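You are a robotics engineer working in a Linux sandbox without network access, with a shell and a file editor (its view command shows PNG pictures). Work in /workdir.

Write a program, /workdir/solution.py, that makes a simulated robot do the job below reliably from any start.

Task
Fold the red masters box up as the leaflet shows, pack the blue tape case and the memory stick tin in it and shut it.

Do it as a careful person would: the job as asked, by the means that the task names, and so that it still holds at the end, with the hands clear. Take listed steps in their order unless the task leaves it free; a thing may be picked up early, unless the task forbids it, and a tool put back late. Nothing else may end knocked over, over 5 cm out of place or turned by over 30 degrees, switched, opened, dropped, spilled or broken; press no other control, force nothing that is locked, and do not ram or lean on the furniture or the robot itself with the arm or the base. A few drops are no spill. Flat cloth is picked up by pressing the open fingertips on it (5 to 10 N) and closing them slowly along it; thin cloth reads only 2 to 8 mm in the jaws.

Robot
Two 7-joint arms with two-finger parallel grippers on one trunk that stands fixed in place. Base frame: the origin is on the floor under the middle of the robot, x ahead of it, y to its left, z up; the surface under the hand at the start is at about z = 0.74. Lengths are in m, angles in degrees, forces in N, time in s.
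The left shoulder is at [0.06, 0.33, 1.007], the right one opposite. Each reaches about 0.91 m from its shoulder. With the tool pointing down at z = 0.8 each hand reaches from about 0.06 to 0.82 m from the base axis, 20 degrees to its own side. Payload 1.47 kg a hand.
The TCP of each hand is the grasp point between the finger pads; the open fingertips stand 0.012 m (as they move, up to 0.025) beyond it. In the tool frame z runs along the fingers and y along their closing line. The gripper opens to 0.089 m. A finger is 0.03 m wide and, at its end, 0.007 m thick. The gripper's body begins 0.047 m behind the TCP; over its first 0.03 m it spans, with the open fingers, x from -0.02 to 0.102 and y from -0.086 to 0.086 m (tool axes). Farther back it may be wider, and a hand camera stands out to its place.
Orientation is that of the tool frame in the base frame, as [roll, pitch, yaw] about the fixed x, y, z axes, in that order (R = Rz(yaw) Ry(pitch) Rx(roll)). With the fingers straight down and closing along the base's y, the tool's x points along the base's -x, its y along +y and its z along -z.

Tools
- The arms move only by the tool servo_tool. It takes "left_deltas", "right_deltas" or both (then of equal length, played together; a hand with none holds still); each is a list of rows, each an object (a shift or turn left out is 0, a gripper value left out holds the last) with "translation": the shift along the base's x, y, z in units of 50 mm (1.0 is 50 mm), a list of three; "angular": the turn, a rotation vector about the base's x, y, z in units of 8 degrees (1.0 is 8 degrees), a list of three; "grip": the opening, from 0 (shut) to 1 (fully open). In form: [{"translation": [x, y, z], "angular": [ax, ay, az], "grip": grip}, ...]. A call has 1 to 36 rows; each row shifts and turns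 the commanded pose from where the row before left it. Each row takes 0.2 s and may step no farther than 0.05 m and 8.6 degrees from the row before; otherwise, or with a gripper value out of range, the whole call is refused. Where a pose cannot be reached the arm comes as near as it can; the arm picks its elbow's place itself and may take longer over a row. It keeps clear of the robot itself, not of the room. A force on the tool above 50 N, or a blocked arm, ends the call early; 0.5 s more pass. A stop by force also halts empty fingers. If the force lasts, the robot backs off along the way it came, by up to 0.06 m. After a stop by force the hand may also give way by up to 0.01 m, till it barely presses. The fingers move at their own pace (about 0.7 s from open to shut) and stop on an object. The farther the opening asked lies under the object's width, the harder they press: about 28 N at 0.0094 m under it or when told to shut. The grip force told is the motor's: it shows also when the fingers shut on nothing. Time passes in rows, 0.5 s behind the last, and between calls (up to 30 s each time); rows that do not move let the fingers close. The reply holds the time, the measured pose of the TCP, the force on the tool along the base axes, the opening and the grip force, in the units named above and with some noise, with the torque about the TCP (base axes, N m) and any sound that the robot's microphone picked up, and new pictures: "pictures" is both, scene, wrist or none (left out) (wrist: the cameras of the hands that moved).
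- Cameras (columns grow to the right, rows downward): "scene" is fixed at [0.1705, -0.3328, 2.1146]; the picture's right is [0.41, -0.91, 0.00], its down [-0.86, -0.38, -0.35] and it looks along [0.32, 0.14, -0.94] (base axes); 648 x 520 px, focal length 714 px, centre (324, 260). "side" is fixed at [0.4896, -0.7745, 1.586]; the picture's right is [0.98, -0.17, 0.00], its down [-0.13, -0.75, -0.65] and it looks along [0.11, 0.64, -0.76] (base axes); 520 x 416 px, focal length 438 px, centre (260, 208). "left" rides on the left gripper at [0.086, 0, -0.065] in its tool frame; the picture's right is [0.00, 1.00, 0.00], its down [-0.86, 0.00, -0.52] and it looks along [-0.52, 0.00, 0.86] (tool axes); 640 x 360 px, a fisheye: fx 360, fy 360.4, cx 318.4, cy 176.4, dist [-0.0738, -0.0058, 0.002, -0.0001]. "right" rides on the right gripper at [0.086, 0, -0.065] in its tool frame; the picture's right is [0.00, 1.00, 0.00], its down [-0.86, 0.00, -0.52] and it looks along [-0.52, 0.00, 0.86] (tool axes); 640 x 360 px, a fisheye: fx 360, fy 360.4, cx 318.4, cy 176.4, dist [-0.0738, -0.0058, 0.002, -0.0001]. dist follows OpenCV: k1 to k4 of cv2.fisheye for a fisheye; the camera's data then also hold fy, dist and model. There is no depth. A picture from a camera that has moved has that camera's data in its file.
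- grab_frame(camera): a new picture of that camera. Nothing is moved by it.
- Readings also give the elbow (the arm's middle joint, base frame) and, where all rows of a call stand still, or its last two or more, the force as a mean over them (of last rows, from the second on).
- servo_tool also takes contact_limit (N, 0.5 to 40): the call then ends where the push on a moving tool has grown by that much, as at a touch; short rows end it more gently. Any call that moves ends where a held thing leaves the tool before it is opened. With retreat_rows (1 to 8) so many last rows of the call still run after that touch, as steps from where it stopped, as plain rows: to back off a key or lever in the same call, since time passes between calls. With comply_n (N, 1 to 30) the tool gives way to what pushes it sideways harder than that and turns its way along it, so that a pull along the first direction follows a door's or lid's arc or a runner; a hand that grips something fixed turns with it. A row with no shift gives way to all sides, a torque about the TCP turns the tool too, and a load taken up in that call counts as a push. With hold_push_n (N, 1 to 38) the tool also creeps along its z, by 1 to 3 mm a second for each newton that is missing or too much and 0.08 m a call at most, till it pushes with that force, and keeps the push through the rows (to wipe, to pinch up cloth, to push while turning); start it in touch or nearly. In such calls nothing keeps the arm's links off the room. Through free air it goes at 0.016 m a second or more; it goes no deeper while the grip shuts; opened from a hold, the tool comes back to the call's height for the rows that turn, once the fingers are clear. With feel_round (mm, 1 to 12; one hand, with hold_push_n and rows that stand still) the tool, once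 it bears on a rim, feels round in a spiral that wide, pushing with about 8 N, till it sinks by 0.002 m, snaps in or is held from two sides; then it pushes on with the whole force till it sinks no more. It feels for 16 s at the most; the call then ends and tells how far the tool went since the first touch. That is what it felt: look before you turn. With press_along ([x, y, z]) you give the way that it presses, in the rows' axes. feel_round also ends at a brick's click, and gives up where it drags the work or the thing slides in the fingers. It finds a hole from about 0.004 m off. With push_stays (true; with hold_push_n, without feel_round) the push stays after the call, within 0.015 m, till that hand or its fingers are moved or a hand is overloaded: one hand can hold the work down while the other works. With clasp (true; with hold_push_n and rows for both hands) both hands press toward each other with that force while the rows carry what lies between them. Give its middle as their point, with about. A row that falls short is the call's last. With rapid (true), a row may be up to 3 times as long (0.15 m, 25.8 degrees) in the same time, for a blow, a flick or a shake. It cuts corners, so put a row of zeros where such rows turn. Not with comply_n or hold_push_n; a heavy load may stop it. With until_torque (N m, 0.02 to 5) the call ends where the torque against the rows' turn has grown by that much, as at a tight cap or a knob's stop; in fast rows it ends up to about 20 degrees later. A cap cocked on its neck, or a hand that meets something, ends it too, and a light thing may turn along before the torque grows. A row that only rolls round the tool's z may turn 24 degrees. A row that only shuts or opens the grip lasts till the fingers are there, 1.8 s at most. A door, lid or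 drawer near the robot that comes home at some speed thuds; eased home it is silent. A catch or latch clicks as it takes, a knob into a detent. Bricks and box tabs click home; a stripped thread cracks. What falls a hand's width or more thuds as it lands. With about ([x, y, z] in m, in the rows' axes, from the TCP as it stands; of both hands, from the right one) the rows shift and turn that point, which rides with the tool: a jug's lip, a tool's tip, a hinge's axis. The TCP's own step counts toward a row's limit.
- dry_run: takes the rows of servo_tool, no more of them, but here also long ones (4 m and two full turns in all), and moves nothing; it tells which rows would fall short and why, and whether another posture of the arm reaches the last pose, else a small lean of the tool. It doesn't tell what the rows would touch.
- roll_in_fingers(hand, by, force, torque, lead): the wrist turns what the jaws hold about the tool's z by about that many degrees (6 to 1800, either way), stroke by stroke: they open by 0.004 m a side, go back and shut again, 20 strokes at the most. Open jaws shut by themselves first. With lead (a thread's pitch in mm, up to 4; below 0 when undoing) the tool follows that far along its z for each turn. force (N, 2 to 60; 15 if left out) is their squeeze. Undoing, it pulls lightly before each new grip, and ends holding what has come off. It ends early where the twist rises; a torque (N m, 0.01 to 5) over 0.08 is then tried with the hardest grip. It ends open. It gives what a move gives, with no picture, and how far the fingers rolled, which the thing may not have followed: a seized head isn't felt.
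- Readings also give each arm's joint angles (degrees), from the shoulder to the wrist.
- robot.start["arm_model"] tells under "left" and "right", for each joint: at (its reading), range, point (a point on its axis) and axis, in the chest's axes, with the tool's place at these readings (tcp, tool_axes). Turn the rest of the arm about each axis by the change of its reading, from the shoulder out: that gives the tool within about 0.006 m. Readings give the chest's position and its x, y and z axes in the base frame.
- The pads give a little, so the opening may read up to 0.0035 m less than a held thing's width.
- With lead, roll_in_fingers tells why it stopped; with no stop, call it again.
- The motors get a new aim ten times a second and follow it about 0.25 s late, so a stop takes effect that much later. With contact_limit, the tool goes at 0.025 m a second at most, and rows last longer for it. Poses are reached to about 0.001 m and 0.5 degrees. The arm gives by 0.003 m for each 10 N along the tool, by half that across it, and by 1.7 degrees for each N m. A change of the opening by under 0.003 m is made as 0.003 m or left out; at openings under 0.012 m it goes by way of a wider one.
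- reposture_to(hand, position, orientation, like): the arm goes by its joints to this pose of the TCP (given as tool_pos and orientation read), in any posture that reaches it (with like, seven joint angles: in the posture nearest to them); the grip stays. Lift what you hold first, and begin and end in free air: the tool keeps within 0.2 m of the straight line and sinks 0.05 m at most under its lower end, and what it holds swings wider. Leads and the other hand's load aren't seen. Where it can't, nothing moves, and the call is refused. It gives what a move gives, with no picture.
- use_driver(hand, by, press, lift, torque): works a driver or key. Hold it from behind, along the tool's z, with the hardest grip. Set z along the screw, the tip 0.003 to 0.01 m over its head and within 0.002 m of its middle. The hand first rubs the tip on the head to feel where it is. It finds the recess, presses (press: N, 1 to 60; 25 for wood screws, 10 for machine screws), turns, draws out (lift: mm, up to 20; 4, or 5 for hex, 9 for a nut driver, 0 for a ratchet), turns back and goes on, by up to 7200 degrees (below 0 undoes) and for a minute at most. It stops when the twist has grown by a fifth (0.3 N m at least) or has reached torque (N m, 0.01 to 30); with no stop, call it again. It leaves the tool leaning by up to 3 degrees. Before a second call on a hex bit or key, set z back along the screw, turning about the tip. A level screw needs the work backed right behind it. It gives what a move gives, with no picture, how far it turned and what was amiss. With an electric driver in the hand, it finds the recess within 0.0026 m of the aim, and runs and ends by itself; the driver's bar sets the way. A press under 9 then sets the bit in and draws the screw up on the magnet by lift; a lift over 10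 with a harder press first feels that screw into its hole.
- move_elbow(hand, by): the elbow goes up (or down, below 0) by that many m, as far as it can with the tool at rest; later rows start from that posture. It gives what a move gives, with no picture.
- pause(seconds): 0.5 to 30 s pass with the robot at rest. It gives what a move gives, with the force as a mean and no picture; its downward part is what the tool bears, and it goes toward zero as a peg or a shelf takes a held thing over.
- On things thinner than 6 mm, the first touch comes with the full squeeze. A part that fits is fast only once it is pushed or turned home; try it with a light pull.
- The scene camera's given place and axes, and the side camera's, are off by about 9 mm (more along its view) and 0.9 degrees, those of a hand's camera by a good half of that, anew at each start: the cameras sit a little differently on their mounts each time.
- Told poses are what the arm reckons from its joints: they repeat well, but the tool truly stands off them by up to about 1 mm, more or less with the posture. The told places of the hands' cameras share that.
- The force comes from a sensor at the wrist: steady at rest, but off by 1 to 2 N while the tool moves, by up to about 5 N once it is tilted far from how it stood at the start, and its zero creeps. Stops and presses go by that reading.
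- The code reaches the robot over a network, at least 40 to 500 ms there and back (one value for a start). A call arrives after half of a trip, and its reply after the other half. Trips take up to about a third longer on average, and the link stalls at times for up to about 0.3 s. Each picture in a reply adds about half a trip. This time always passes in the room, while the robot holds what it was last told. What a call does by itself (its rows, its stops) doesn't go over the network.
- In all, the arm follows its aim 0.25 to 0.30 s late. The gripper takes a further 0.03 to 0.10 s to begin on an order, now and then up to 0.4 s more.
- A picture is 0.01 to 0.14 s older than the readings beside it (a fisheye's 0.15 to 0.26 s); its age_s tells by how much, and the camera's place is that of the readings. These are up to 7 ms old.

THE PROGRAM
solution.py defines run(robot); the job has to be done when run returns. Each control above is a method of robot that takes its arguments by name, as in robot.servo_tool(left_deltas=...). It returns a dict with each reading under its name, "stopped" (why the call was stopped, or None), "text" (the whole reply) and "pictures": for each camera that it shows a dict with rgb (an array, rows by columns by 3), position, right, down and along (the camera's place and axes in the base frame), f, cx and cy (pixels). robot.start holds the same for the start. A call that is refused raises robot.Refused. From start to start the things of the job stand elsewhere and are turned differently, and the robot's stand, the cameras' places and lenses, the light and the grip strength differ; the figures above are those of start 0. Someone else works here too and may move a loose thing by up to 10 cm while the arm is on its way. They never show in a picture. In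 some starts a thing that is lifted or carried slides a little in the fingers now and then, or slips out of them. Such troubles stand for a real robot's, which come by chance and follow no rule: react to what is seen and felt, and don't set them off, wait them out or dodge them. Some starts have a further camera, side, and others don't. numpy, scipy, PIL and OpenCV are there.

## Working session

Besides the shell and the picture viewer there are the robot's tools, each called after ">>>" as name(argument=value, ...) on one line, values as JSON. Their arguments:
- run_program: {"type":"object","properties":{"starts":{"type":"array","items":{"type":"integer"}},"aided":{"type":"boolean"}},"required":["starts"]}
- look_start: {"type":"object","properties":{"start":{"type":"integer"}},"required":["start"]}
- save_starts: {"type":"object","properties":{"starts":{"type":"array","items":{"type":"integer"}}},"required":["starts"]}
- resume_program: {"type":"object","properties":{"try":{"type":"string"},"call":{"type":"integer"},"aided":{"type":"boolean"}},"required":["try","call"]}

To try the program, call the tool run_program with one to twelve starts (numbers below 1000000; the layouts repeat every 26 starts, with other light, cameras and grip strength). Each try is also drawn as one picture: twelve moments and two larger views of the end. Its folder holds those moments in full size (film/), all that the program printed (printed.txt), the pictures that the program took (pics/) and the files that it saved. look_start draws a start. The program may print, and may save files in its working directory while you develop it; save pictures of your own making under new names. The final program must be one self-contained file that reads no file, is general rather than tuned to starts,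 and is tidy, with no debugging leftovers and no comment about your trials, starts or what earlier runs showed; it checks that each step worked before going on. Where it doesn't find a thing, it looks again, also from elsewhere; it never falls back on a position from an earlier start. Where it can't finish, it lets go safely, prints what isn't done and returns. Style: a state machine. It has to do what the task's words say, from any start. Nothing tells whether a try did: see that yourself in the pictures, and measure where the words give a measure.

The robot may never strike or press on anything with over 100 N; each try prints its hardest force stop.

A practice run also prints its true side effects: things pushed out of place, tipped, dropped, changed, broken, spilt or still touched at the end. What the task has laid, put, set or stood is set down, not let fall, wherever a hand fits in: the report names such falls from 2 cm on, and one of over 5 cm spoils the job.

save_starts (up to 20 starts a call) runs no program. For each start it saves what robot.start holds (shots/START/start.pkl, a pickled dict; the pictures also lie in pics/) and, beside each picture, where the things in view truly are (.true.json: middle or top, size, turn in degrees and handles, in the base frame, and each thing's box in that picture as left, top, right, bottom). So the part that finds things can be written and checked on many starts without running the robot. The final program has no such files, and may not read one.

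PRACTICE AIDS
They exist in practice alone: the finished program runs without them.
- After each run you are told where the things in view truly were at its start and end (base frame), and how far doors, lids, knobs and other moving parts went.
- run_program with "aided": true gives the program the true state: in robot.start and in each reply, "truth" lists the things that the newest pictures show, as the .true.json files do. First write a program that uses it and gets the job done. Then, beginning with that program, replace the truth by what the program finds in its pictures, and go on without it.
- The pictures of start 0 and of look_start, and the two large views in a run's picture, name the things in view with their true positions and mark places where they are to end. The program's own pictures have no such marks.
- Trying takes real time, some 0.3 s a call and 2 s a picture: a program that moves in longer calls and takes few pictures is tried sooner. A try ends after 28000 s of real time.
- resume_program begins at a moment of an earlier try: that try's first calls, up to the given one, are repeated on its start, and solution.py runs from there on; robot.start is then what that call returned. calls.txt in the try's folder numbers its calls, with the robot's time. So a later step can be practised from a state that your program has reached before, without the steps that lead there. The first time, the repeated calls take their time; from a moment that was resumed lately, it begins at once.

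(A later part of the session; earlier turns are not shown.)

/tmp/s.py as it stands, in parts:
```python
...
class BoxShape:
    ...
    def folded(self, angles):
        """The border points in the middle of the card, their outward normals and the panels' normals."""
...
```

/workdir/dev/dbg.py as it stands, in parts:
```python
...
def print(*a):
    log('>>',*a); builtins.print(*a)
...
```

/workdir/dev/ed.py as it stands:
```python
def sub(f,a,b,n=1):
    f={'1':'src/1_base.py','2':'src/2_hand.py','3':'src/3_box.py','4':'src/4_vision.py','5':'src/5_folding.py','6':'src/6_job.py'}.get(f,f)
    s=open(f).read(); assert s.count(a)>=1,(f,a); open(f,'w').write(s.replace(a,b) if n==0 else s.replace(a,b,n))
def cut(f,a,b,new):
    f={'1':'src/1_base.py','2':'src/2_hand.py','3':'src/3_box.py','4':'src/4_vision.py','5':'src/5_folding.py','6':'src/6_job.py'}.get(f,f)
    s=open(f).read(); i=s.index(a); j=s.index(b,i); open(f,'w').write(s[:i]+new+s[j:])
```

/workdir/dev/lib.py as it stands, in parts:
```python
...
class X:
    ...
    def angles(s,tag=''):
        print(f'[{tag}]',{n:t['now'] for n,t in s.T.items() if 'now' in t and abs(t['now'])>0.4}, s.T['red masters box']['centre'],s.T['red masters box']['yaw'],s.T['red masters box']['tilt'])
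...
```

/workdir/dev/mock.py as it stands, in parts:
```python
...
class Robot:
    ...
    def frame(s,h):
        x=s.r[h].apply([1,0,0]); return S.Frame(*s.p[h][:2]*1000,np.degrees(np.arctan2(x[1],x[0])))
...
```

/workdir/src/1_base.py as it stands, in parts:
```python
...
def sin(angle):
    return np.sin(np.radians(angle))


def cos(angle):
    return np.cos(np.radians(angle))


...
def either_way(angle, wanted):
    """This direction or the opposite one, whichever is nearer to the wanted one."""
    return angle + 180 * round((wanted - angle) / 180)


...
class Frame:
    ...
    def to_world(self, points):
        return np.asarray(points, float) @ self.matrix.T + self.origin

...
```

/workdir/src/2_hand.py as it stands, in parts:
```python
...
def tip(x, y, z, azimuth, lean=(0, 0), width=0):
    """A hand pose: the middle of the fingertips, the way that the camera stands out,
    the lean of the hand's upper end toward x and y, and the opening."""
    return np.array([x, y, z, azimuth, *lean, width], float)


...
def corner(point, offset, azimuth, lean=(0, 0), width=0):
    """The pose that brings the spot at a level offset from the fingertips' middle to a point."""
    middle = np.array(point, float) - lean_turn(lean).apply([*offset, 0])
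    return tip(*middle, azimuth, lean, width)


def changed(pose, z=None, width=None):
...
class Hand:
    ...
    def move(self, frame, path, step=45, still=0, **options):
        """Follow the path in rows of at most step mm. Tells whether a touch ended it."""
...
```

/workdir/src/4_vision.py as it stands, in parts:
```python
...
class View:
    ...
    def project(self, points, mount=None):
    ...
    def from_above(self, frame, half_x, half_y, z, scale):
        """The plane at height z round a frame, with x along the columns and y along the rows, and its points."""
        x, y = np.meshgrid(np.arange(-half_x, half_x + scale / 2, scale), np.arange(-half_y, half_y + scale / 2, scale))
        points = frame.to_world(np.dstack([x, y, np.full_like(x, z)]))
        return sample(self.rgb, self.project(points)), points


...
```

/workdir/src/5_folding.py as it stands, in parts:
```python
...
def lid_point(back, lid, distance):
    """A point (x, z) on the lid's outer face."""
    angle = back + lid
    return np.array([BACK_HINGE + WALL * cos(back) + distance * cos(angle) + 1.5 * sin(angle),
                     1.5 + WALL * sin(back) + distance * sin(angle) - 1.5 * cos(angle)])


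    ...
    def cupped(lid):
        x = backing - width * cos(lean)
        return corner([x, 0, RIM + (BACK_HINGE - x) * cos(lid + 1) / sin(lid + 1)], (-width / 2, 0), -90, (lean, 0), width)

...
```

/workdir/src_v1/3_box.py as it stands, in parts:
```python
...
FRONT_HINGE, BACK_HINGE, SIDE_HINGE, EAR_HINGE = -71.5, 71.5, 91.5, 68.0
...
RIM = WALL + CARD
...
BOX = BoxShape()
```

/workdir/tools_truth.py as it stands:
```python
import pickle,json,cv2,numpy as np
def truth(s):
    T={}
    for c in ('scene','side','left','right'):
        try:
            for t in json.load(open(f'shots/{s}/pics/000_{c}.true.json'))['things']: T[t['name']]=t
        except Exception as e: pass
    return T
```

```bash
cd /workdir && python3 - <<'EOF'
import sys
sys.path.insert(0,'dev')
from ed import sub
sub('4',"""    start = np.array([frame.x, frame.y, frame.yaw, *[angles[name] for name in loose], *np.zeros(6 * len(mounts))], float)
""","""    start = np.r_[frame.x, frame.y, frame.yaw, [angles[name] for name in loose], np.zeros(6 * len(mounts))]
""")
sub('4',"""        points = BOX.folded(folds)[0]
        return np.concatenate([
            np.sum((view.project(place.to_world(points[rows] + offsets), own.get(id(view.mount))) - pixels) * normals, axis=1)
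            for view, (rows, offsets, pixels, normals, _) in zip(views, matches)])
""","""        points, parts = BOX.folded(folds)[0], []
        for view, (rows, offsets, pixels, normals, _) in zip(views, matches):
            expected = view.project(place.to_world(points[rows] + offsets), own.get(id(view.mount)))
            parts.append(np.sum((expected - pixels) * normals, axis=1))
        return np.concatenate(parts)
""")
sub('4',"""    red, green, blue = cv2.split(view.from_above(frame, item.length / 2 - 3, item.width / 2 - 3, item.height, 1)[0] + 10)
""","""    top = view.from_above(frame, item.length / 2 - 3, item.width / 2 - 3, item.height, 1)[0]
    red, green, blue = cv2.split(top + 10)
""")
sub('5',"""        along, normal = np.array([end * cos(angle), -side * sin(angle)]), np.array([end * sin(angle), side * cos(angle)])
""","""        along = np.array([end * cos(angle), -side * sin(angle)])
        normal = np.array([end * sin(angle), side * cos(angle)])
""")
sub('5',"""    under_edge = [lid_point(angle, lid, 134.4) - 25 * np.array([sin(15), cos(15)]) for angle in np.arange(back, 76 - lid, 5)]
""","""    under_edge = [lid_point(angle, lid, 134.4) - 25 * np.array([sin(15), cos(15)])
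                  for angle in np.arange(back, 76 - lid, 5)]
""")
sub('5',"""        x = backing - width * cos(lean)
        return corner([x, 0, RIM + (BACK_HINGE - x) * cos(lid + 1) / sin(lid + 1)], (-width / 2, 0), -90, (lean, 0), width)
""","""        x = backing - width * cos(lean)
        z = RIM + (BACK_HINGE - x) * cos(lid + 1) / sin(lid + 1)
        return corner([x, 0, z], (-width / 2, 0), -90, (lean, 0), width)
""")
sub('5',"""    pusher.move(box, [corner([x, 0, z], (-7, 0), -90, (lean, 0)), changed(cupped(42), cupped(42)[2] + 3)], step=5, still=2)
""","""    above_lid = changed(cupped(42), cupped(42)[2] + 3)
    pusher.move(box, [corner([x, 0, z], (-7, 0), -90, (lean, 0)), above_lid], step=5, still=2)
""")
sub('6',"""            pose = tip(item.frame.x, item.frame.y, 3 + floor, either_way(item.frame.yaw, 50 * hand.side), width=item.width)
""","""            azimuth = either_way(item.frame.yaw, 50 * hand.side)
            pose = tip(item.frame.x, item.frame.y, 3 + floor, azimuth, width=item.width)
""")
EOF
awk 'length>120{print FILENAME": "FNR": "$0}' src/*.py; ./B; python3 -c "
import numpy as np
print(np.r_[1,2,3,[],np.zeros(0)].dtype, np.r_[500,140,0,[0,27],np.zeros(0)].dtype)"; time python3 dev/mock.py 12 | tail -5
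```

```text
float64 float64
survey 0; tape_away 22; tape_away 34; _tin_away 36; _tin_away 50; irst_side 52; irst_side 77; ight_side 84; ight_side 118; left_side 125; ight_ears 125; ight_ears 147; left_ears 157; left_ears 182; old_front 192; old_front 244; old_front 260; back_wall 266; back_wall 276; _and_flap 278; _and_flap 345; pack_tape 349; pack_tape 364; pack_tin 370; pack_tin 383; shut_lid 387; shut_lid 405; The box is folded, packed and shut.
{'box': (510, -30, 90), 'tape': (475, -19, -89), 'tin': (552, -21, -269)}
real	0m17.518s
user	0m17.633s
sys	0m0.224s
```

```bash
cd /workdir && cp solution.py dev/solution_v_unaided1.py && tail -30 solution.py
```

```text
        """Set down what is held and take both hands away, the one that holds the box down last."""
        for hand in sorted(self.hands.values(), key=lambda hand: hand.holding):
            try:
                hand.set_down()
                hand.park(height)
            except (StepFailed, self.robot.Refused) as trouble:
                print(f'letting go: {trouble}')


STATES = ('survey', 'clear_tape_away', 'clear_tin_away', 'fold_first_side', 'fold_right_side', 'fold_left_side',
          'fold_right_ears', 'fold_left_ears', 'fold_front', 'fold_back_wall', 'fold_wings_and_flap',
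          'pack_tape', 'pack_tin', 'shut_lid')
MOST_VISITS = 6


def run(robot):
    job, state, visits = Job(robot), 0, 0
    while state < len(STATES) and visits < MOST_VISITS:
        try:
            done = getattr(job, STATES[state])()
        except (StepFailed, robot.Refused) as trouble:
            print(f'{STATES[state]}: {trouble}')
            job.let_go(190)
            done = False
        state, visits = (state + 1, 0) if done else (state, visits + 1)
    job.let_go(190)
    if state < len(STATES):
        print('Not done:', ', '.join(STATES[state:]).replace('_', ' '))
    else:
        print('The box is folded, packed and shut.')
```

>>> run_program(starts=[104,105,106,107,108,109,110,111,112,113,114,115], aided=false)

```text
start 104: the program ran to its end; ended at 1660 s after 673 calls; force stops 0; side effects: none; picture: runs/089_start104/film.png
truly, at the start (base frame, m): red masters box middle [0.566, 0.004, 0.741], turned -74.0 degrees; blue tape case middle [0.537, 0.216, 0.748], turned -83.0 degrees; red masters box inside top [0.568, 0.005, 0.743], turned -74.0 degrees; memory stick tin middle [0.52, -0.261, 0.748], turned -95.0 degrees; red masters box left back ear middle [0.622, 0.135, 0.741], turned to 0.0 degrees (shut 90.0, open 0.0); red masters box left side middle [0.536, 0.111, 0.741], turned to 0.0 degrees (shut 90.0, open 0.0); red masters box left lid wing middle [0.71, 0.151, 0.741], turned to 0.0 degrees (shut 90.0, open 0.0); red masters box right front ear middle [0.509, -0.127, 0.741], turned to 0.0 degrees (shut 90.0, open 0.0); red masters box inner wall middle [0.436, -0.033, 0.741], turned to 0.0 degrees (shut 90.0, open 0.0); red masters box left front ear middle [0.448, 0.085, 0.741], turned to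 0.0 degrees (shut 90.0, open 0.0); red masters box wall top middle [0.457, -0.027, 0.741], turned to 0.0 degrees (shut 90.0, open 0.0); red masters box front wall middle [0.479, -0.021, 0.741], turned to -0.0 degrees (shut 90.0, open 0.0); red masters box right side middle [0.597, -0.102, 0.741], turned to 0.0 degrees (shut 90.0, open 0.0); red masters box back wall middle [0.653, 0.029, 0.741], turned to 0.0 degrees (shut 90.0, open 0.0); red masters box lid middle [0.736, 0.053, 0.741], turned to 0.0 degrees (shut 90.0, open 0.0); red masters box lid flap middle [0.814, 0.075, 0.741], turned to 0.0 degrees (shut 90.0, open 0.0)
truly, at the end (base frame, m): red masters box middle [0.532, -0.046, 0.741], turned 1.0 degrees; blue tape case middle [0.502, -0.05, 0.751], turned -82.0 degrees; red masters box inside top [0.532, -0.045, 0.743], turned 1.0 degrees; memory stick tin middle [0.575, -0.058, 0.751], turned -96.0 degrees; red masters box left front ear middle [0.465, -0.116, 0.761], turned to 89.9 degrees (shut 90.0, open 0.0)
truly, parts that move: red masters box left back ear turns from 90 (shut) to 0 (open) degrees: 0 at the start, -27.7 to 172 on the way, 172 at the end; red masters box left side turns from 90 (shut) to 0 (open) degrees: 0 at the start, 0 to 145.8 on the way, 87.5 at the end; red masters box left lid wing turns from 90 (shut) to 0 (open) degrees: 0 at the start, 0 to 158 on the way, 103.7 at the end; red masters box right front ear turns from 90 (shut) to 0 (open) degrees: 0 at the start, -34.8 to 147.1 on the way, 89.9 at the end; red masters box inner wall turns from 90 (shut) to 0 (open) degrees: 0 at the start, -1.4 to 107.8 on the way, 101.6 at the end; red masters box left front ear turns from 90 (shut) to 0 (open) degrees: 0 at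 the start, -27.7 to 139.2 on the way, 89.9 at the end; red masters box wall top turns from 90 (shut) to 0 (open) degrees: 0 at the start, 0 to 101.5 on the way, 77.1 at the end; red masters box front wall turns from 90 (shut) to 0 (open) degrees: -0 at the start, -0 to 90.7 on the way, 89.4 at the end
pack_tape: the left hand does not hold its load
shut_lid: the lid jams
shut_lid: the lid jams
shut_lid: the lid jams
shut_lid: the lid jams
shut_lid: the lid jams
Not done: shut lid

start 105: the program ran to its end; ended at 1191 s after 462 calls; force stops 0; side effects: none; picture: runs/089_start105/film.png
truly, at the start (base frame, m): red masters box middle [0.535, -0.054, 0.741], turned -92.0 degrees; blue tape case middle [0.467, 0.139, 0.748], turned -84.0 degrees; red masters box inside top [0.536, -0.055, 0.743], turned -92.0 degrees; memory stick tin middle [0.502, -0.324, 0.748], turned -86.0 degrees; red masters box left front ear middle [0.447, 0.059, 0.741], turned to 0.0 degrees (shut 90.0, open 0.0); red masters box left side middle [0.539, 0.056, 0.741], turned to 0.0 degrees (shut 90.0, open 0.0); red masters box front wall middle [0.444, -0.051, 0.741], turned to -0.0 degrees (shut 90.0, open 0.0); red masters box wall top middle [0.422, -0.05, 0.741], turned to 0.0 degrees (shut 90.0, open 0.0); box leaflet middle [0.788, -0.414, 0.873], turned -89.0 degrees; red masters box inner wall middle [0.4, -0.049, 0.741], turned to 0.0 degrees (shut 90.0, open 0.0); red masters box left back ear middle [0.629, 0.052, 0.741], turned to 0.0 degrees (shut 90.0, open 0.0); red masters box right side middle [0.53, -0.165, 0.741], turned to 0.0 degrees (shut 90.0, open 0.0); red masters box right back ear middle [0.62, -0.168, 0.741], turned to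 0.0 degrees (shut 90.0, open 0.0); red masters box right front ear middle [0.439, -0.161, 0.741], turned to 0.0 degrees (shut 90.0, open 0.0); red masters box back wall middle [0.625, -0.058, 0.741], turned to 0.0 degrees (shut 90.0, open 0.0); red masters box right lid wing middle [0.709, -0.162, 0.741], turned to 0.0 degrees (shut 90.0, open 0.0)
truly, at the end (base frame, m): red masters box middle [0.521, -0.021, 0.741], turned 1.0 degrees; blue tape case middle [0.485, -0.012, 0.751], turned -89.0 degrees; red masters box inside top [0.521, -0.019, 0.743], turned 1.0 degrees; memory stick tin middle [0.56, -0.012, 0.751], turned -89.0 degrees; red masters box left front ear middle [0.453, -0.09, 0.761], turned to 89.5 degrees (shut 90.0, open 0.0)
truly, parts that move: red masters box left front ear turns from 90 (shut) to 0 (open) degrees: 0 at the start, -37.5 to 140.2 on the way, 89.5 at the end; red masters box left side turns from 90 (shut) to 0 (open) degrees: 0 at the start, 0 to 148.3 on the way, 88.9 at the end; red masters box front wall turns from 90 (shut) to 0 (open) degrees: -0 at the start, -0 to 90.7 on the way, 89.2 at the end; red masters box wall top turns from 90 (shut) to 0 (open) degrees: 0 at the start, 0 to 101.3 on the way, 89.8 at the end; red masters box inner wall turns from 90 (shut) to 0 (open) degrees: 0 at the start, 0 to 108 on the way, 89.1 at the end; red masters box left back ear turns from 90 (shut) to 0 (open) degrees: 0 at the start, -37.5 to 144 on the way, 89.2 at the end; red masters box right side turns from 90 (shut) to 0 (open) degrees: 0 at the start, 0 to 149.9 on the way, 88.9 at the end; red masters box right back ear turns from 90 (shut) to 0 (open) degrees: 0 at the start, -42.7 to 143.1 on the way, 89.2 at the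 end
The box is folded, packed and shut.

start 106: the program ran to its end; ended at 1464 s after 606 calls; force stops 0; side effects: none; picture: runs/089_start106/film.png
truly, at the start (base frame, m): red masters box middle [0.554, -0.094, 0.741], turned -73.0 degrees; blue tape case middle [0.511, 0.087, 0.748], turned 180.0 degrees; red masters box inside top [0.555, -0.094, 0.743], turned -73.0 degrees; memory stick tin middle [0.479, -0.353, 0.748], turned -87.0 degrees; red masters box left side middle [0.522, 0.012, 0.741], turned to 0.0 degrees (shut 90.0, open 0.0); red masters box right front ear middle [0.497, -0.226, 0.741], turned to 0.0 degrees (shut 90.0, open 0.0); red masters box left back ear middle [0.608, 0.037, 0.741], turned to 0.0 degrees (shut 90.0, open 0.0); red masters box left front ear middle [0.434, -0.014, 0.741], turned to 0.0 degrees (shut 90.0, open 0.0); red masters box right side middle [0.585, -0.2, 0.741], turned to 0.0 degrees (shut 90.0, open 0.0); red masters box left lid wing middle [0.696, 0.054, 0.741], turned to 0.0 degrees (shut 90.0, open 0.0); red masters box inner wall middle [0.424, -0.133, 0.741], turned to 0.0 degrees (shut 90.0, open 0.0); box leaflet middle [0.796, -0.421, 0.873], turned -89.0 degrees; red masters box wall top middle [0.445, -0.126, 0.741], turned to 0.0 degrees (shut 90.0, open 0.0); red masters box front wall middle [0.466, -0.12, 0.741], turned to -0.0 degrees (shut 90.0, open 0.0); red masters box back wall middle [0.641, -0.068, 0.741], turned to 0.0 degrees (shut 90.0, open 0.0); red masters box right back ear middle [0.671, -0.174, 0.741], turned to 0.0 degrees (shut 90.0, open 0.0)
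truly, at the end (base frame, m): red masters box middle [0.533, -0.038, 0.741], turned 0.0 degrees; blue tape case middle [0.505, -0.04, 0.751], turned -83.0 degrees; red masters box inside top [0.533, -0.037, 0.743], turned 0.0 degrees; memory stick tin middle [0.576, -0.051, 0.751], turned -99.0 degrees; red masters box left front ear middle [0.463, -0.106, 0.761], turned to 90.0 degrees (shut 90.0, open 0.0)
truly, parts that move: red masters box left side turns from 90 (shut) to 0 (open) degrees: 0 at the start, 0 to 146.2 on the way, 87.4 at the end; red masters box right front ear turns from 90 (shut) to 0 (open) degrees: 0 at the start, -25.5 to 147.3 on the way, 90 at the end; red masters box left back ear turns from 90 (shut) to 0 (open) degrees: 0 at the start, -27.9 to 172 on the way, 172 at the end; red masters box left front ear turns from 90 (shut) to 0 (open) degrees: 0 at the start, -27.9 to 144 on the way, 90 at the end; red masters box right side turns from 90 (shut) to 0 (open) degrees: 0 at the start, 0 to 145 on the way, 87.3 at the end; red masters box left lid wing turns from 90 (shut) to 0 (open) degrees: 0 at the start, 0 to 159.2 on the way, 106 at the end; red masters box inner wall turns from 90 (shut) to 0 (open) degrees: 0 at the start, -0.7 to 108.3 on the way, 101.5 at the end; red masters box wall top turns from 90 (shut) to 0 (open) degrees: 0 at the start, 0 to 100.3 on the way, 77.1 at the end
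shut_lid: the lid jams
shut_lid: the lid jams
shut_lid: the lid jams
shut_lid: the lid jams
shut_lid: the lid jams
shut_lid: the lid jams
Not done: shut lid

start 107: the program ran to its end; ended at 1101 s after 432 calls; force stops 0; side effects: none; picture: runs/089_start107/film.png
truly, at the start (base frame, m): red masters box middle [0.501, -0.103, 0.741], turned -117.0 degrees; blue tape case middle [0.468, 0.13, 0.748], turned -83.0 degrees; red masters box inside top [0.503, -0.104, 0.743], turned -117.0 degrees; memory stick tin middle [0.518, -0.34, 0.748], turned -97.0 degrees; red masters box right side middle [0.45, -0.201, 0.741], turned to 0.0 degrees (shut 90.0, open 0.0); red masters box right back ear middle [0.531, -0.242, 0.741], turned to 0.0 degrees (shut 90.0, open 0.0); red masters box left front ear middle [0.47, 0.037, 0.741], turned to 0.0 degrees (shut 90.0, open 0.0); red masters box right front ear middle [0.369, -0.159, 0.741], turned to 0.0 degrees (shut 90.0, open 0.0); red masters box left side middle [0.552, -0.004, 0.741], turned to 0.0 degrees (shut 90.0, open 0.0); red masters box right lid wing middle [0.614, -0.274, 0.741], turned to 0.0 degrees (shut 90.0, open 0.0); red masters box back wall middle [0.582, -0.144, 0.741], turned to -0.0 degrees (shut 90.0, open 0.0); red masters box left back ear middle [0.632, -0.046, 0.741], turned to 0.0 degrees (shut 90.0, open 0.0); red masters box front wall middle [0.42, -0.061, 0.741], turned to -0.0 degrees (shut 90.0, open 0.0); red masters box wall top middle [0.4, -0.051, 0.741], turned to 0.0 degrees (shut 90.0, open 0.0); red masters box lid middle [0.658, -0.183, 0.741], turned to 0.0 degrees (shut 90.0, open 0.0); red masters box inner wall middle [0.381, -0.041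, 0.741], turned to 0.0 degrees (shut 90.0, open 0.0)
truly, at the end (base frame, m): red masters box middle [0.517, -0.023, 0.741], turned 0.0 degrees; red masters box inside top [0.517, -0.022, 0.743], turned 0.0 degrees; memory stick tin middle [0.557, -0.014, 0.751], turned -91.0 degrees; red masters box left front ear middle [0.449, -0.091, 0.761], turned to 89.5 degrees (shut 90.0, open 0.0)
truly, parts that move: red masters box right side turns from 90 (shut) to 0 (open) degrees: 0 at the start, 0 to 146.3 on the way, 89.2 at the end; red masters box right back ear turns from 90 (shut) to 0 (open) degrees: 0 at the start, -27.9 to 142.8 on the way, 89.3 at the end; red masters box left front ear turns from 90 (shut) to 0 (open) degrees: 0 at the start, -32 to 143.3 on the way, 89.5 at the end; red masters box right front ear turns from 90 (shut) to 0 (open) degrees: 0 at the start, -27.9 to 140.7 on the way, 89.5 at the end; red masters box left side turns from 90 (shut) to 0 (open) degrees: 0 at the start, 0 to 147.3 on the way, 89.2 at the end; red masters box right lid wing turns from 90 (shut) to 0 (open) degrees: 0 at the start, 0 to 160 on the way, 94.2 at the end; red masters box back wall turns from 90 (shut) to 0 (open) degrees: -0 at the start, -0.3 to 90.7 on the way, 86.8 at the end; red masters box left back ear turns from 90 (shut) to 0 (open) degrees: 0 at the start, -31.9 to 142 on the way, 89.3 at the end
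The box is folded, packed and shut.

start 108: the program ran to its end; ended at 1106 s after 465 calls; force stops 0; side effects: none; picture: runs/089_start108/film.png
truly, at the start (base frame, m): red masters box middle [0.55, -0.074, 0.741], turned -75.0 degrees; blue tape case middle [0.532, 0.156, 0.748], turned -87.0 degrees; red masters box inside top [0.552, -0.074, 0.743], turned -75.0 degrees; memory stick tin middle [0.567, -0.385, 0.748], turned -85.0 degrees; red masters box left front ear middle [0.433, 0.008, 0.741], turned to 0.0 degrees (shut 90.0, open 0.0); red masters box left side middle [0.521, 0.033, 0.741], turned to 0.0 degrees (shut 90.0, open 0.0); red masters box right front ear middle [0.491, -0.205, 0.741], turned to 0.0 degrees (shut 90.0, open 0.0); red masters box left back ear middle [0.608, 0.056, 0.741], turned to 0.0 degrees (shut 90.0, open 0.0); red masters box inner wall middle [0.42, -0.11, 0.741], turned to -0.0 degrees (shut 90.0, open 0.0); red masters box wall top middle [0.441, -0.104, 0.741], turned to -0.0 degrees (shut 90.0, open 0.0); red masters box front wall middle [0.463, -0.098, 0.741], turned to -0.0 degrees (shut 90.0, open 0.0); red masters box right side middle [0.579, -0.181, 0.741], turned to 0.0 degrees (shut 90.0, open 0.0); red masters box left lid wing middle [0.696, 0.07, 0.741], turned to 0.0 degrees (shut 90.0, open 0.0); red masters box back wall middle [0.638, -0.051, 0.741], turned to 0.0 degrees (shut 90.0, open 0.0); red masters box right back ear middle [0.666, -0.157, 0.741], turned to 0.0 degrees (shut 90.0, open 0.0); red masters box lid middle [0.72, -0.028, 0.741], turned to 0.0 degrees (shut 90.0, open 0.0)
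truly, at the end (base frame, m): red masters box middle [0.516, -0.029, 0.741], turned 0.0 degrees; blue tape case middle [0.483, -0.019, 0.751], turned -90.0 degrees; red masters box inside top [0.516, -0.027, 0.743], turned 0.0 degrees; memory stick tin middle [0.559, -0.022, 0.751], turned -91.0 degrees; red masters box left front ear middle [0.448, -0.096, 0.761], turned to 89.5 degrees (shut 90.0, open 0.0)
truly, parts that move: red masters box left front ear turns from 90 (shut) to 0 (open) degrees: 0 at the start, -24.1 to 145.8 on the way, 89.5 at the end; red masters box left side turns from 90 (shut) to 0 (open) degrees: 0 at the start, 0 to 144.5 on the way, 89.4 at the end; red masters box right front ear turns from 90 (shut) to 0 (open) degrees: 0 at the start, -27.9 to 146.7 on the way, 89.5 at the end; red masters box left back ear turns from 90 (shut) to 0 (open) degrees: 0 at the start, -24 to 143.7 on the way, 89.2 at the end; red masters box inner wall turns from 90 (shut) to 0 (open) degrees: -0 at the start, -0.4 to 108.1 on the way, 90.1 at the end; red masters box wall top turns from 90 (shut) to 0 (open) degrees: -0 at the start, -0 to 100 on the way, 88.9 at the end; red masters box front wall turns from 90 (shut) to 0 (open) degrees: -0 at the start, -0 to 90.6 on the way, 89.2 at the end; red masters box right side turns from 90 (shut) to 0 (open) degrees: 0 at the start, 0 to 146.2 on the way, 89.4 at the end
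clear_tape_away: the left hand does not hold its load
pack_tin: the right hand does not hold its load
The box is folded, packed and shut.

start 109: the program ran to its end; ended at 1145 s after 469 calls; force stops 0; side effects: none; picture: runs/089_start109/film.png
truly, at the start (base frame, m): red masters box middle [0.489, 0.107, 0.741], turned -126.0 degrees; blue tape case middle [0.499, 0.343, 0.748], turned -83.0 degrees; red masters box inside top [0.49, 0.106, 0.743], turned -126.0 degrees; memory stick tin middle [0.429, -0.163, 0.748], turned -77.0 degrees; red masters box left front ear middle [0.48, 0.25, 0.741], turned to 0.0 degrees (shut 90.0, open 0.0); red masters box right back ear middle [0.496, -0.035, 0.741], turned to 0.0 degrees (shut 90.0, open 0.0); red masters box right lid wing middle [0.573, -0.08, 0.741], turned to 0.0 degrees (shut 90.0, open 0.0); red masters box right side middle [0.423, 0.018, 0.741], turned to 0.0 degrees (shut 90.0, open 0.0); red masters box left side middle [0.554, 0.196, 0.741], turned to 0.0 degrees (shut 90.0, open 0.0); red masters box inner wall middle [0.38, 0.187, 0.741], turned to 0.0 degrees (shut 90.0, open 0.0); red masters box wall top middle [0.397, 0.174, 0.741], turned to 0.0 degrees (shut 90.0, open 0.0); red masters box front wall middle [0.415, 0.161, 0.741], turned to -0.0 degrees (shut 90.0, open 0.0); red masters box back wall middle [0.562, 0.053, 0.741], turned to 0.0 degrees (shut 90.0, open 0.0); red masters box right front ear middle [0.349, 0.072, 0.741], turned to 0.0 degrees (shut 90.0, open 0.0); red masters box lid middle [0.631, 0.003, 0.741], turned to 0.0 degrees (shut 90.0, open 0.0); red masters box left back ear middle [0.626, 0.143, 0.741], turned to 0.0 degrees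 (shut 90.0, open 0.0)
truly, at the end (base frame, m): red masters box middle [0.524, -0.024, 0.741], turned -1.0 degrees; blue tape case middle [0.488, -0.014, 0.751], turned -91.0 degrees; red masters box inside top [0.524, -0.023, 0.743], turned -1.0 degrees; memory stick tin middle [0.565, -0.017, 0.751], turned -91.0 degrees; rubber stamp middle [0.45, -0.8, 0.899], turned -90.0 degrees
truly, parts that move: red masters box left front ear turns from 90 (shut) to 0 (open) degrees: 0 at the start, -34.2 to 143.9 on the way, 89.5 at the end; red masters box right back ear turns from 90 (shut) to 0 (open) degrees: 0 at the start, -27.2 to 146.2 on the way, 89.2 at the end; red masters box right lid wing turns from 90 (shut) to 0 (open) degrees: 0 at the start, 0 to 164.7 on the way, 97 at the end; red masters box right side turns from 90 (shut) to 0 (open) degrees: 0 at the start, 0 to 145.6 on the way, 88.9 at the end; red masters box left side turns from 90 (shut) to 0 (open) degrees: 0 at the start, 0 to 147.9 on the way, 89 at the end; red masters box inner wall turns from 90 (shut) to 0 (open) degrees: 0 at the start, -0.9 to 108.3 on the way, 89.1 at the end; red masters box wall top turns from 90 (shut) to 0 (open) degrees: 0 at the start, 0 to 101.3 on the way, 89.8 at the end; red masters box front wall turns from 90 (shut) to 0 (open) degrees: -0 at the start, -0 to 90.7 on the way, 89.2 at the end
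The box is folded, packed and shut.

start 110: the program ran to its end; ended at 1200 s after 455 calls; force stops 0; side effects: none; picture: runs/089_start110/film.png
truly, at the start (base frame, m): red masters box middle [0.517, 0.015, 0.741], turned -77.0 degrees; blue tape case middle [0.441, 0.193, 0.748], turned 11.0 degrees; red masters box inside top [0.519, 0.015, 0.743], turned -77.0 degrees; memory stick tin middle [0.487, -0.265, 0.748], turned -93.0 degrees; red masters box left front ear middle [0.404, 0.103, 0.741], turned to 0.0 degrees (shut 90.0, open 0.0); red masters box left side middle [0.493, 0.123, 0.741], turned to 0.0 degrees (shut 90.0, open 0.0); red masters box left back ear middle [0.581, 0.142, 0.741], turned to 0.0 degrees (shut 90.0, open 0.0); red masters box front wall middle [0.429, -0.005, 0.741], turned to -0.0 degrees (shut 90.0, open 0.0); red masters box wall top middle [0.407, -0.01, 0.741], turned to 0.0 degrees (shut 90.0, open 0.0); red masters box inner wall middle [0.385, -0.014, 0.741], turned to 0.0 degrees (shut 90.0, open 0.0); red masters box back wall middle [0.606, 0.035, 0.741], turned to 0.0 degrees (shut 90.0, open 0.0); red masters box right front ear middle [0.452, -0.113, 0.741], turned to 0.0 degrees (shut 90.0, open 0.0); red masters box left lid wing middle [0.67, 0.153, 0.741], turned to 0.0 degrees (shut 90.0, open 0.0); red masters box right side middle [0.541, -0.093, 0.741], turned to 0.0 degrees (shut 90.0, open 0.0); red masters box lid middle [0.689, 0.054, 0.741], turned to 0.0 degrees (shut 90.0, open 0.0); red masters box right back ear middle [0.629, -0.073, 0.741], turned to 0.0 degrees (shut 90.0, open 0.0)
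truly, at the end (base frame, m): red masters box middle [0.515, -0.022, 0.741], turned 0.0 degrees; blue tape case middle [0.481, -0.013, 0.751], turned 91.0 degrees; red masters box inside top [0.515, -0.02, 0.743], turned 0.0 degrees; memory stick tin middle [0.557, -0.014, 0.751], turned -89.0 degrees; red masters box left front ear middle [0.447, -0.091, 0.761], turned to 89.5 degrees (shut 90.0, open 0.0)
truly, parts that move: red masters box left front ear turns from 90 (shut) to 0 (open) degrees: 0 at the start, -27.9 to 137.9 on the way, 89.5 at the end; red masters box left side turns from 90 (shut) to 0 (open) degrees: 0 at the start, 0 to 146.3 on the way, 89.3 at the end; red masters box left back ear turns from 90 (shut) to 0 (open) degrees: 0 at the start, -27.9 to 146.1 on the way, 89.3 at the end; red masters box front wall turns from 90 (shut) to 0 (open) degrees: -0 at the start, -0 to 90.7 on the way, 89.2 at the end; red masters box wall top turns from 90 (shut) to 0 (open) degrees: 0 at the start, 0 to 99.4 on the way, 88.6 at the end; red masters box inner wall turns from 90 (shut) to 0 (open) degrees: 0 at the start, -0.9 to 108.4 on the way, 90.3 at the end; red masters box back wall turns from 90 (shut) to 0 (open) degrees: 0 at the start, 0 to 90.7 on the way, 86.8 at the end; red masters box right front ear turns from 90 (shut) to 0 (open) degrees: 0 at the start, -27.9 to 145.3 on the way, 89.5 at the end
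The box is folded, packed and shut.

start 111: the program ran to its end; ended at 1251 s after 433 calls; force stops 0; side effects: none; picture: runs/089_start111/film.png
truly, at the start (base frame, m): red masters box middle [0.506, -0.022, 0.741], turned -113.0 degrees; blue tape case middle [0.555, 0.181, 0.748], turned -90.0 degrees; red masters box inside top [0.507, -0.023, 0.743], turned -113.0 degrees; memory stick tin middle [0.545, -0.315, 0.748], turned -88.0 degrees; red masters box right side middle [0.462, -0.124, 0.741], turned to 0.0 degrees (shut 90.0, open 0.0); red masters box right front ear middle [0.378, -0.087, 0.741], turned to 0.0 degrees (shut 90.0, open 0.0); red masters box right back ear middle [0.544, -0.159, 0.741], turned to 0.0 degrees (shut 90.0, open 0.0); red masters box front wall middle [0.423, 0.014, 0.741], turned to -0.0 degrees (shut 90.0, open 0.0); red masters box back wall middle [0.589, -0.058, 0.741], turned to -0.0 degrees (shut 90.0, open 0.0); red masters box wall top middle [0.402, 0.023, 0.741], turned to 0.0 degrees (shut 90.0, open 0.0); red masters box right lid wing middle [0.63, -0.186, 0.741], turned to 0.0 degrees (shut 90.0, open 0.0); red masters box inner wall middle [0.382, 0.032, 0.741], turned to 0.0 degrees (shut 90.0, open 0.0); red masters box left front ear middle [0.466, 0.116, 0.741], turned to 0.0 degrees (shut 90.0, open 0.0); red masters box lid middle [0.668, -0.092, 0.741], turned to 0.0 degrees (shut 90.0, open 0.0); red masters box left side middle [0.55, 0.079, 0.741], turned to 0.0 degrees (shut 90.0, open 0.0); red masters box left back ear middle [0.632, 0.043, 0.741], turned to 0.0 degrees (shut 90.0, open 0.0)
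truly, at the end (base frame, m): red masters box middle [0.516, -0.024, 0.741], turned 0.0 degrees; blue tape case middle [0.479, -0.017, 0.751], turned -91.0 degrees; red masters box inside top [0.516, -0.022, 0.743], turned 0.0 degrees; memory stick tin middle [0.556, -0.016, 0.751], turned -91.0 degrees; red masters box left front ear middle [0.448, -0.092, 0.761], turned to 89.5 degrees (shut 90.0, open 0.0)
truly, parts that move: red masters box right side turns from 90 (shut) to 0 (open) degrees: 0 at the start, 0 to 147 on the way, 89.2 at the end; red masters box right front ear turns from 90 (shut) to 0 (open) degrees: 0 at the start, -30.8 to 138.1 on the way, 89.5 at the end; red masters box right back ear turns from 90 (shut) to 0 (open) degrees: 0 at the start, -30.8 to 144.9 on the way, 89.2 at the end; red masters box front wall turns from 90 (shut) to 0 (open) degrees: -0 at the start, -0 to 90.7 on the way, 89.2 at the end; red masters box back wall turns from 90 (shut) to 0 (open) degrees: -0 at the start, -0 to 90.7 on the way, 86.7 at the end; red masters box wall top turns from 90 (shut) to 0 (open) degrees: 0 at the start, 0 to 99.4 on the way, 90.1 at the end; red masters box right lid wing turns from 90 (shut) to 0 (open) degrees: 0 at the start, 0 to 161.4 on the way, 95.5 at the end; red masters box inner wall turns from 90 (shut) to 0 (open) degrees: 0 at the start, -0.2 to 108 on the way, 88.9 at the end
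The box is folded, packed and shut.

start 112: the program ran to its end; ended at 1108 s after 445 calls; force stops 0; side effects: none; picture: runs/089_start112/film.png
truly, at the start (base frame, m): red masters box middle [0.547, -0.001, 0.741], turned -67.0 degrees; blue tape case middle [0.464, 0.195, 0.748], turned -87.0 degrees; red masters box inside top [0.548, -0.001, 0.743], turned -67.0 degrees; memory stick tin middle [0.538, -0.25, 0.748], turned -96.0 degrees; red masters box left side middle [0.503, 0.1, 0.741], turned to 0.0 degrees (shut 90.0, open 0.0); red masters box right front ear middle [0.506, -0.139, 0.741], turned to 0.0 degrees (shut 90.0, open 0.0); red masters box left back ear middle [0.585, 0.136, 0.741], turned to 0.0 degrees (shut 90.0, open 0.0); red masters box left front ear middle [0.419, 0.064, 0.741], turned to 0.0 degrees (shut 90.0, open 0.0); red masters box inner wall middle [0.423, -0.055, 0.741], turned to 0.0 degrees (shut 90.0, open 0.0); red masters box wall top middle [0.443, -0.046, 0.741], turned to 0.0 degrees (shut 90.0, open 0.0); red masters box front wall middle [0.463, -0.037, 0.741], turned to -0.0 degrees (shut 90.0, open 0.0); red masters box right side middle [0.591, -0.103, 0.741], turned to 0.0 degrees (shut 90.0, open 0.0); red masters box left lid wing middle [0.671, 0.163, 0.741], turned to 0.0 degrees (shut 90.0, open 0.0); red masters box back wall middle [0.63, 0.035, 0.741], turned to 0.0 degrees (shut 90.0, open 0.0); red masters box lid middle [0.708, 0.069, 0.741], turned to 0.0 degrees (shut 90.0, open 0.0); red masters box right back ear middle [0.673, -0.067, 0.741], turned to 0.0 degrees (shut 90.0, open 0.0)
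truly, at the end (base frame, m): red masters box middle [0.515, -0.021, 0.741], turned -1.0 degrees; blue tape case middle [0.479, -0.011, 0.751], turned -91.0 degrees; red masters box inside top [0.515, -0.02, 0.743], turned -1.0 degrees; memory stick tin middle [0.556, -0.013, 0.751], turned -91.0 degrees; red masters box left front ear middle [0.446, -0.089, 0.761], turned to 89.4 degrees (shut 90.0, open 0.0)
truly, parts that move: red masters box left side turns from 90 (shut) to 0 (open) degrees: 0 at the start, 0 to 146.1 on the way, 88.8 at the end; red masters box right front ear turns from 90 (shut) to 0 (open) degrees: 0 at the start, -25.5 to 143.4 on the way, 89.4 at the end; red masters box left back ear turns from 90 (shut) to 0 (open) degrees: 0 at the start, -27.9 to 146.8 on the way, 89.2 at the end; red masters box left front ear turns from 90 (shut) to 0 (open) degrees: 0 at the start, -27.9 to 146.1 on the way, 89.4 at the end; red masters box inner wall turns from 90 (shut) to 0 (open) degrees: 0 at the start, -1 to 108.4 on the way, 89.9 at the end; red masters box wall top turns from 90 (shut) to 0 (open) degrees: 0 at the start, 0 to 100.3 on the way, 89 at the end; red masters box front wall turns from 90 (shut) to 0 (open) degrees: -0 at the start, -0 to 90.6 on the way, 89.2 at the end; red masters box right side turns from 90 (shut) to 0 (open) degrees: 0 at the start, 0 to 145 on the way, 88.8 at the end
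The box is folded, packed and shut.

start 113: the program ran to its end; ended at 1229 s after 448 calls; force stops 0; side effects: none; picture: runs/089_start113/film.png
truly, at the start (base frame, m): red masters box middle [0.532, -0.059, 0.741], turned -95.0 degrees; blue tape case middle [0.522, 0.158, 0.748], turned -91.0 degrees; red masters box inside top [0.534, -0.059, 0.743], turned -95.0 degrees; memory stick tin middle [0.501, -0.302, 0.748], turned -87.0 degrees; red masters box left front ear middle [0.45, 0.059, 0.741], turned to 0.0 degrees (shut 90.0, open 0.0); red masters box left side middle [0.541, 0.051, 0.741], turned to 0.0 degrees (shut 90.0, open 0.0); red masters box wall top middle [0.419, -0.05, 0.741], turned to 0.0 degrees (shut 90.0, open 0.0); red masters box front wall middle [0.442, -0.051, 0.741], turned to -0.0 degrees (shut 90.0, open 0.0); red masters box inner wall middle [0.397, -0.048, 0.741], turned to 0.0 degrees (shut 90.0, open 0.0); red masters box right front ear middle [0.431, -0.161, 0.741], turned to 0.0 degrees (shut 90.0, open 0.0); red masters box left back ear middle [0.631, 0.043, 0.741], turned to 0.0 degrees (shut 90.0, open 0.0); red masters box right side middle [0.523, -0.169, 0.741], turned to 0.0 degrees (shut 90.0, open 0.0); red masters box back wall middle [0.622, -0.067, 0.741], turned to 0.0 degrees (shut 90.0, open 0.0); red masters box right back ear middle [0.612, -0.177, 0.741], turned to 0.0 degrees (shut 90.0, open 0.0); red masters box left lid wing middle [0.719, 0.027, 0.741], turned to 0.0 degrees (shut 90.0, open 0.0)
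truly, at the end (base frame, m): red masters box middle [0.52, -0.022, 0.741], turned -1.0 degrees; blue tape case middle [0.484, -0.012, 0.751], turned -91.0 degrees; red masters box inside top [0.52, -0.021, 0.743], turned -1.0 degrees; memory stick tin middle [0.56, -0.013, 0.751], turned -91.0 degrees; red masters box left front ear middle [0.451, -0.09, 0.761], turned to 89.5 degrees (shut 90.0, open 0.0)
truly, parts that move: red masters box left front ear turns from 90 (shut) to 0 (open) degrees: 0 at the start, -28 to 143.4 on the way, 89.5 at the end; red masters box left side turns from 90 (shut) to 0 (open) degrees: 0 at the start, 0 to 145.9 on the way, 89.1 at the end; red masters box wall top turns from 90 (shut) to 0 (open) degrees: 0 at the start, 0 to 102.2 on the way, 89.3 at the end; red masters box front wall turns from 90 (shut) to 0 (open) degrees: -0 at the start, -0 to 90.8 on the way, 89.2 at the end; red masters box inner wall turns from 90 (shut) to 0 (open) degrees: 0 at the start, -1.6 to 108.1 on the way, 89.6 at the end; red masters box right front ear turns from 90 (shut) to 0 (open) degrees: 0 at the start, -27.9 to 138.4 on the way, 89.5 at the end; red masters box left back ear turns from 90 (shut) to 0 (open) degrees: 0 at the start, -28 to 142.6 on the way, 89.2 at the end; red masters box right side turns from 90 (shut) to 0 (open) degrees: 0 at the start, 0 to 146.4 on the way, 89.1 at the end
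The box is folded, packed and shut.

start 114: the program ran to its end; ended at 1183 s after 444 calls; force stops 0; side effects: none; picture: runs/089_start114/film.png
truly, at the start (base frame, m): red masters box middle [0.633, -0.098, 0.741], turned 114.0 degrees; blue tape case middle [0.489, 0.121, 0.748], turned -85.0 degrees; red masters box inside top [0.631, -0.098, 0.743], turned 114.0 degrees; memory stick tin middle [0.541, -0.359, 0.748], turned -83.0 degrees; red masters box left lid wing middle [0.512, -0.264, 0.741], turned to 0.0 degrees (shut 90.0, open 0.0); red masters box lid flap middle [0.399, -0.204, 0.741], turned to 0.0 degrees (shut 90.0, open 0.0); red masters box lid middle [0.472, -0.171, 0.741], turned to 0.0 degrees (shut 90.0, open 0.0); red masters box left back ear middle [0.597, -0.235, 0.741], turned to 0.0 degrees (shut 90.0, open 0.0); red masters box back wall middle [0.55, -0.135, 0.741], turned to 0.0 degrees (shut 90.0, open 0.0); red masters box right lid wing middle [0.428, -0.08, 0.741], turned to 0.0 degrees (shut 90.0, open 0.0); red masters box right back ear middle [0.505, -0.035, 0.741], turned to 0.0 degrees (shut 90.0, open 0.0); red masters box left side middle [0.679, -0.198, 0.741], turned to 0.0 degrees (shut 90.0, open 0.0); red masters box right side middle [0.587, 0.003, 0.741], turned to 0.0 degrees (shut 90.0, open 0.0); red masters box right front ear middle [0.671, 0.041, 0.741], turned to 0.0 degrees (shut 90.0, open 0.0); red masters box left front ear middle [0.762, -0.16, 0.741], turned to 0.0 degrees (shut 90.0, open 0.0)
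truly, at the end (base frame, m): red masters box middle [0.518, -0.02, 0.741], turned 0.0 degrees; blue tape case middle [0.482, -0.016, 0.751], turned -91.0 degrees; red masters box inside top [0.518, -0.018, 0.743], turned 0.0 degrees; memory stick tin middle [0.558, -0.012, 0.751], turned -91.0 degrees
truly, parts that move: red masters box left lid wing turns from 90 (shut) to 0 (open) degrees: 0 at the start, 0 to 157 on the way, 90.8 at the end; red masters box lid flap turns from 90 (shut) to 0 (open) degrees: 0 at the start, 0 to 125.8 on the way, 84.7 at the end; red masters box lid turns from 90 (shut) to 0 (open) degrees: 0 at the start, -0.1 to 94.6 on the way, 94.6 at the end; red masters box left back ear turns from 90 (shut) to 0 (open) degrees: 0 at the start, -28.2 to 142.6 on the way, 89.3 at the end; red masters box back wall turns from 90 (shut) to 0 (open) degrees: 0 at the start, -0.3 to 90.6 on the way, 86.8 at the end; red masters box right lid wing turns from 90 (shut) to 0 (open) degrees: 0 at the start, 0 to 166.6 on the way, 97.1 at the end; red masters box right back ear turns from 90 (shut) to 0 (open) degrees: 0 at the start, -27.9 to 142 on the way, 89.3 at the end; red masters box left side turns from 90 (shut) to 0 (open) degrees: 0 at the start, 0 to 146.4 on the way, 89.2 at the end
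The box is folded, packed and shut.

start 115: the program ran to its end; ended at 1167 s after 468 calls; force stops 0; side effects: none; picture: runs/089_start115/film.png
truly, at the start (base frame, m): red masters box middle [0.513, 0.043, 0.741], turned -83.0 degrees; blue tape case middle [0.49, 0.216, 0.748], turned -89.0 degrees; red masters box inside top [0.515, 0.043, 0.743], turned -83.0 degrees; memory stick tin middle [0.422, -0.181, 0.748], turned 2.0 degrees; red masters box right front ear middle [0.435, -0.077, 0.741], turned to 0.0 degrees (shut 90.0, open 0.0); red masters box right side middle [0.526, -0.067, 0.741], turned to 0.0 degrees (shut 90.0, open 0.0); red masters box left front ear middle [0.409, 0.142, 0.741], turned to 0.0 degrees (shut 90.0, open 0.0); red masters box front wall middle [0.423, 0.032, 0.741], turned to -0.0 degrees (shut 90.0, open 0.0); red masters box wall top middle [0.401, 0.03, 0.741], turned to 0.0 degrees (shut 90.0, open 0.0); red masters box inner wall middle [0.379, 0.027, 0.741], turned to 0.0 degrees (shut 90.0, open 0.0); red masters box left side middle [0.5, 0.153, 0.741], turned to 0.0 degrees (shut 90.0, open 0.0); red masters box right back ear middle [0.616, -0.056, 0.741], turned to 0.0 degrees (shut 90.0, open 0.0); red masters box left back ear middle [0.59, 0.163, 0.741], turned to 0.0 degrees (shut 90.0, open 0.0); red masters box back wall middle [0.604, 0.054, 0.741], turned to 0.0 degrees (shut 90.0, open 0.0); red masters box right lid wing middle [0.703, -0.036, 0.741], turned to 0.0 degrees (shut 90.0, open 0.0); red masters box left lid wing middle [0.679, 0.164, 0.741], turned to 0.0 degrees (shut 90.0, open 0.0)
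truly, at the end (base frame, m): red masters box middle [0.521, -0.024, 0.741], turned -2.0 degrees; blue tape case middle [0.484, -0.016, 0.751], turned -93.0 degrees; red masters box inside top [0.521, -0.023, 0.743], turned -2.0 degrees; memory stick tin middle [0.561, -0.019, 0.751], turned -93.0 degrees; red masters box left front ear middle [0.451, -0.09, 0.761], turned to 89.5 degrees (shut 90.0, open 0.0)
truly, parts that move: red masters box right front ear turns from 90 (shut) to 0 (open) degrees: 0 at the start, -29.7 to 136.2 on the way, 89.5 at the end; red masters box right side turns from 90 (shut) to 0 (open) degrees: 0 at the start, 0 to 146.9 on the way, 89.4 at the end; red masters box left front ear turns from 90 (shut) to 0 (open) degrees: 0 at the start, -40 to 148 on the way, 89.5 at the end; red masters box front wall turns from 90 (shut) to 0 (open) degrees: -0 at the start, -0 to 90.7 on the way, 89.2 at the end; red masters box wall top turns from 90 (shut) to 0 (open) degrees: 0 at the start, 0 to 100.1 on the way, 89.8 at the end; red masters box inner wall turns from 90 (shut) to 0 (open) degrees: 0 at the start, -1.2 to 108.3 on the way, 89.1 at the end; red masters box left side turns from 90 (shut) to 0 (open) degrees: 0 at the start, 0 to 148.5 on the way, 89.4 at the end; red masters box right back ear turns from 90 (shut) to 0 (open) degrees: 0 at the start, -29.7 to 143.2 on the way, 89.2 at the end
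The box is folded, packed and shut.
```

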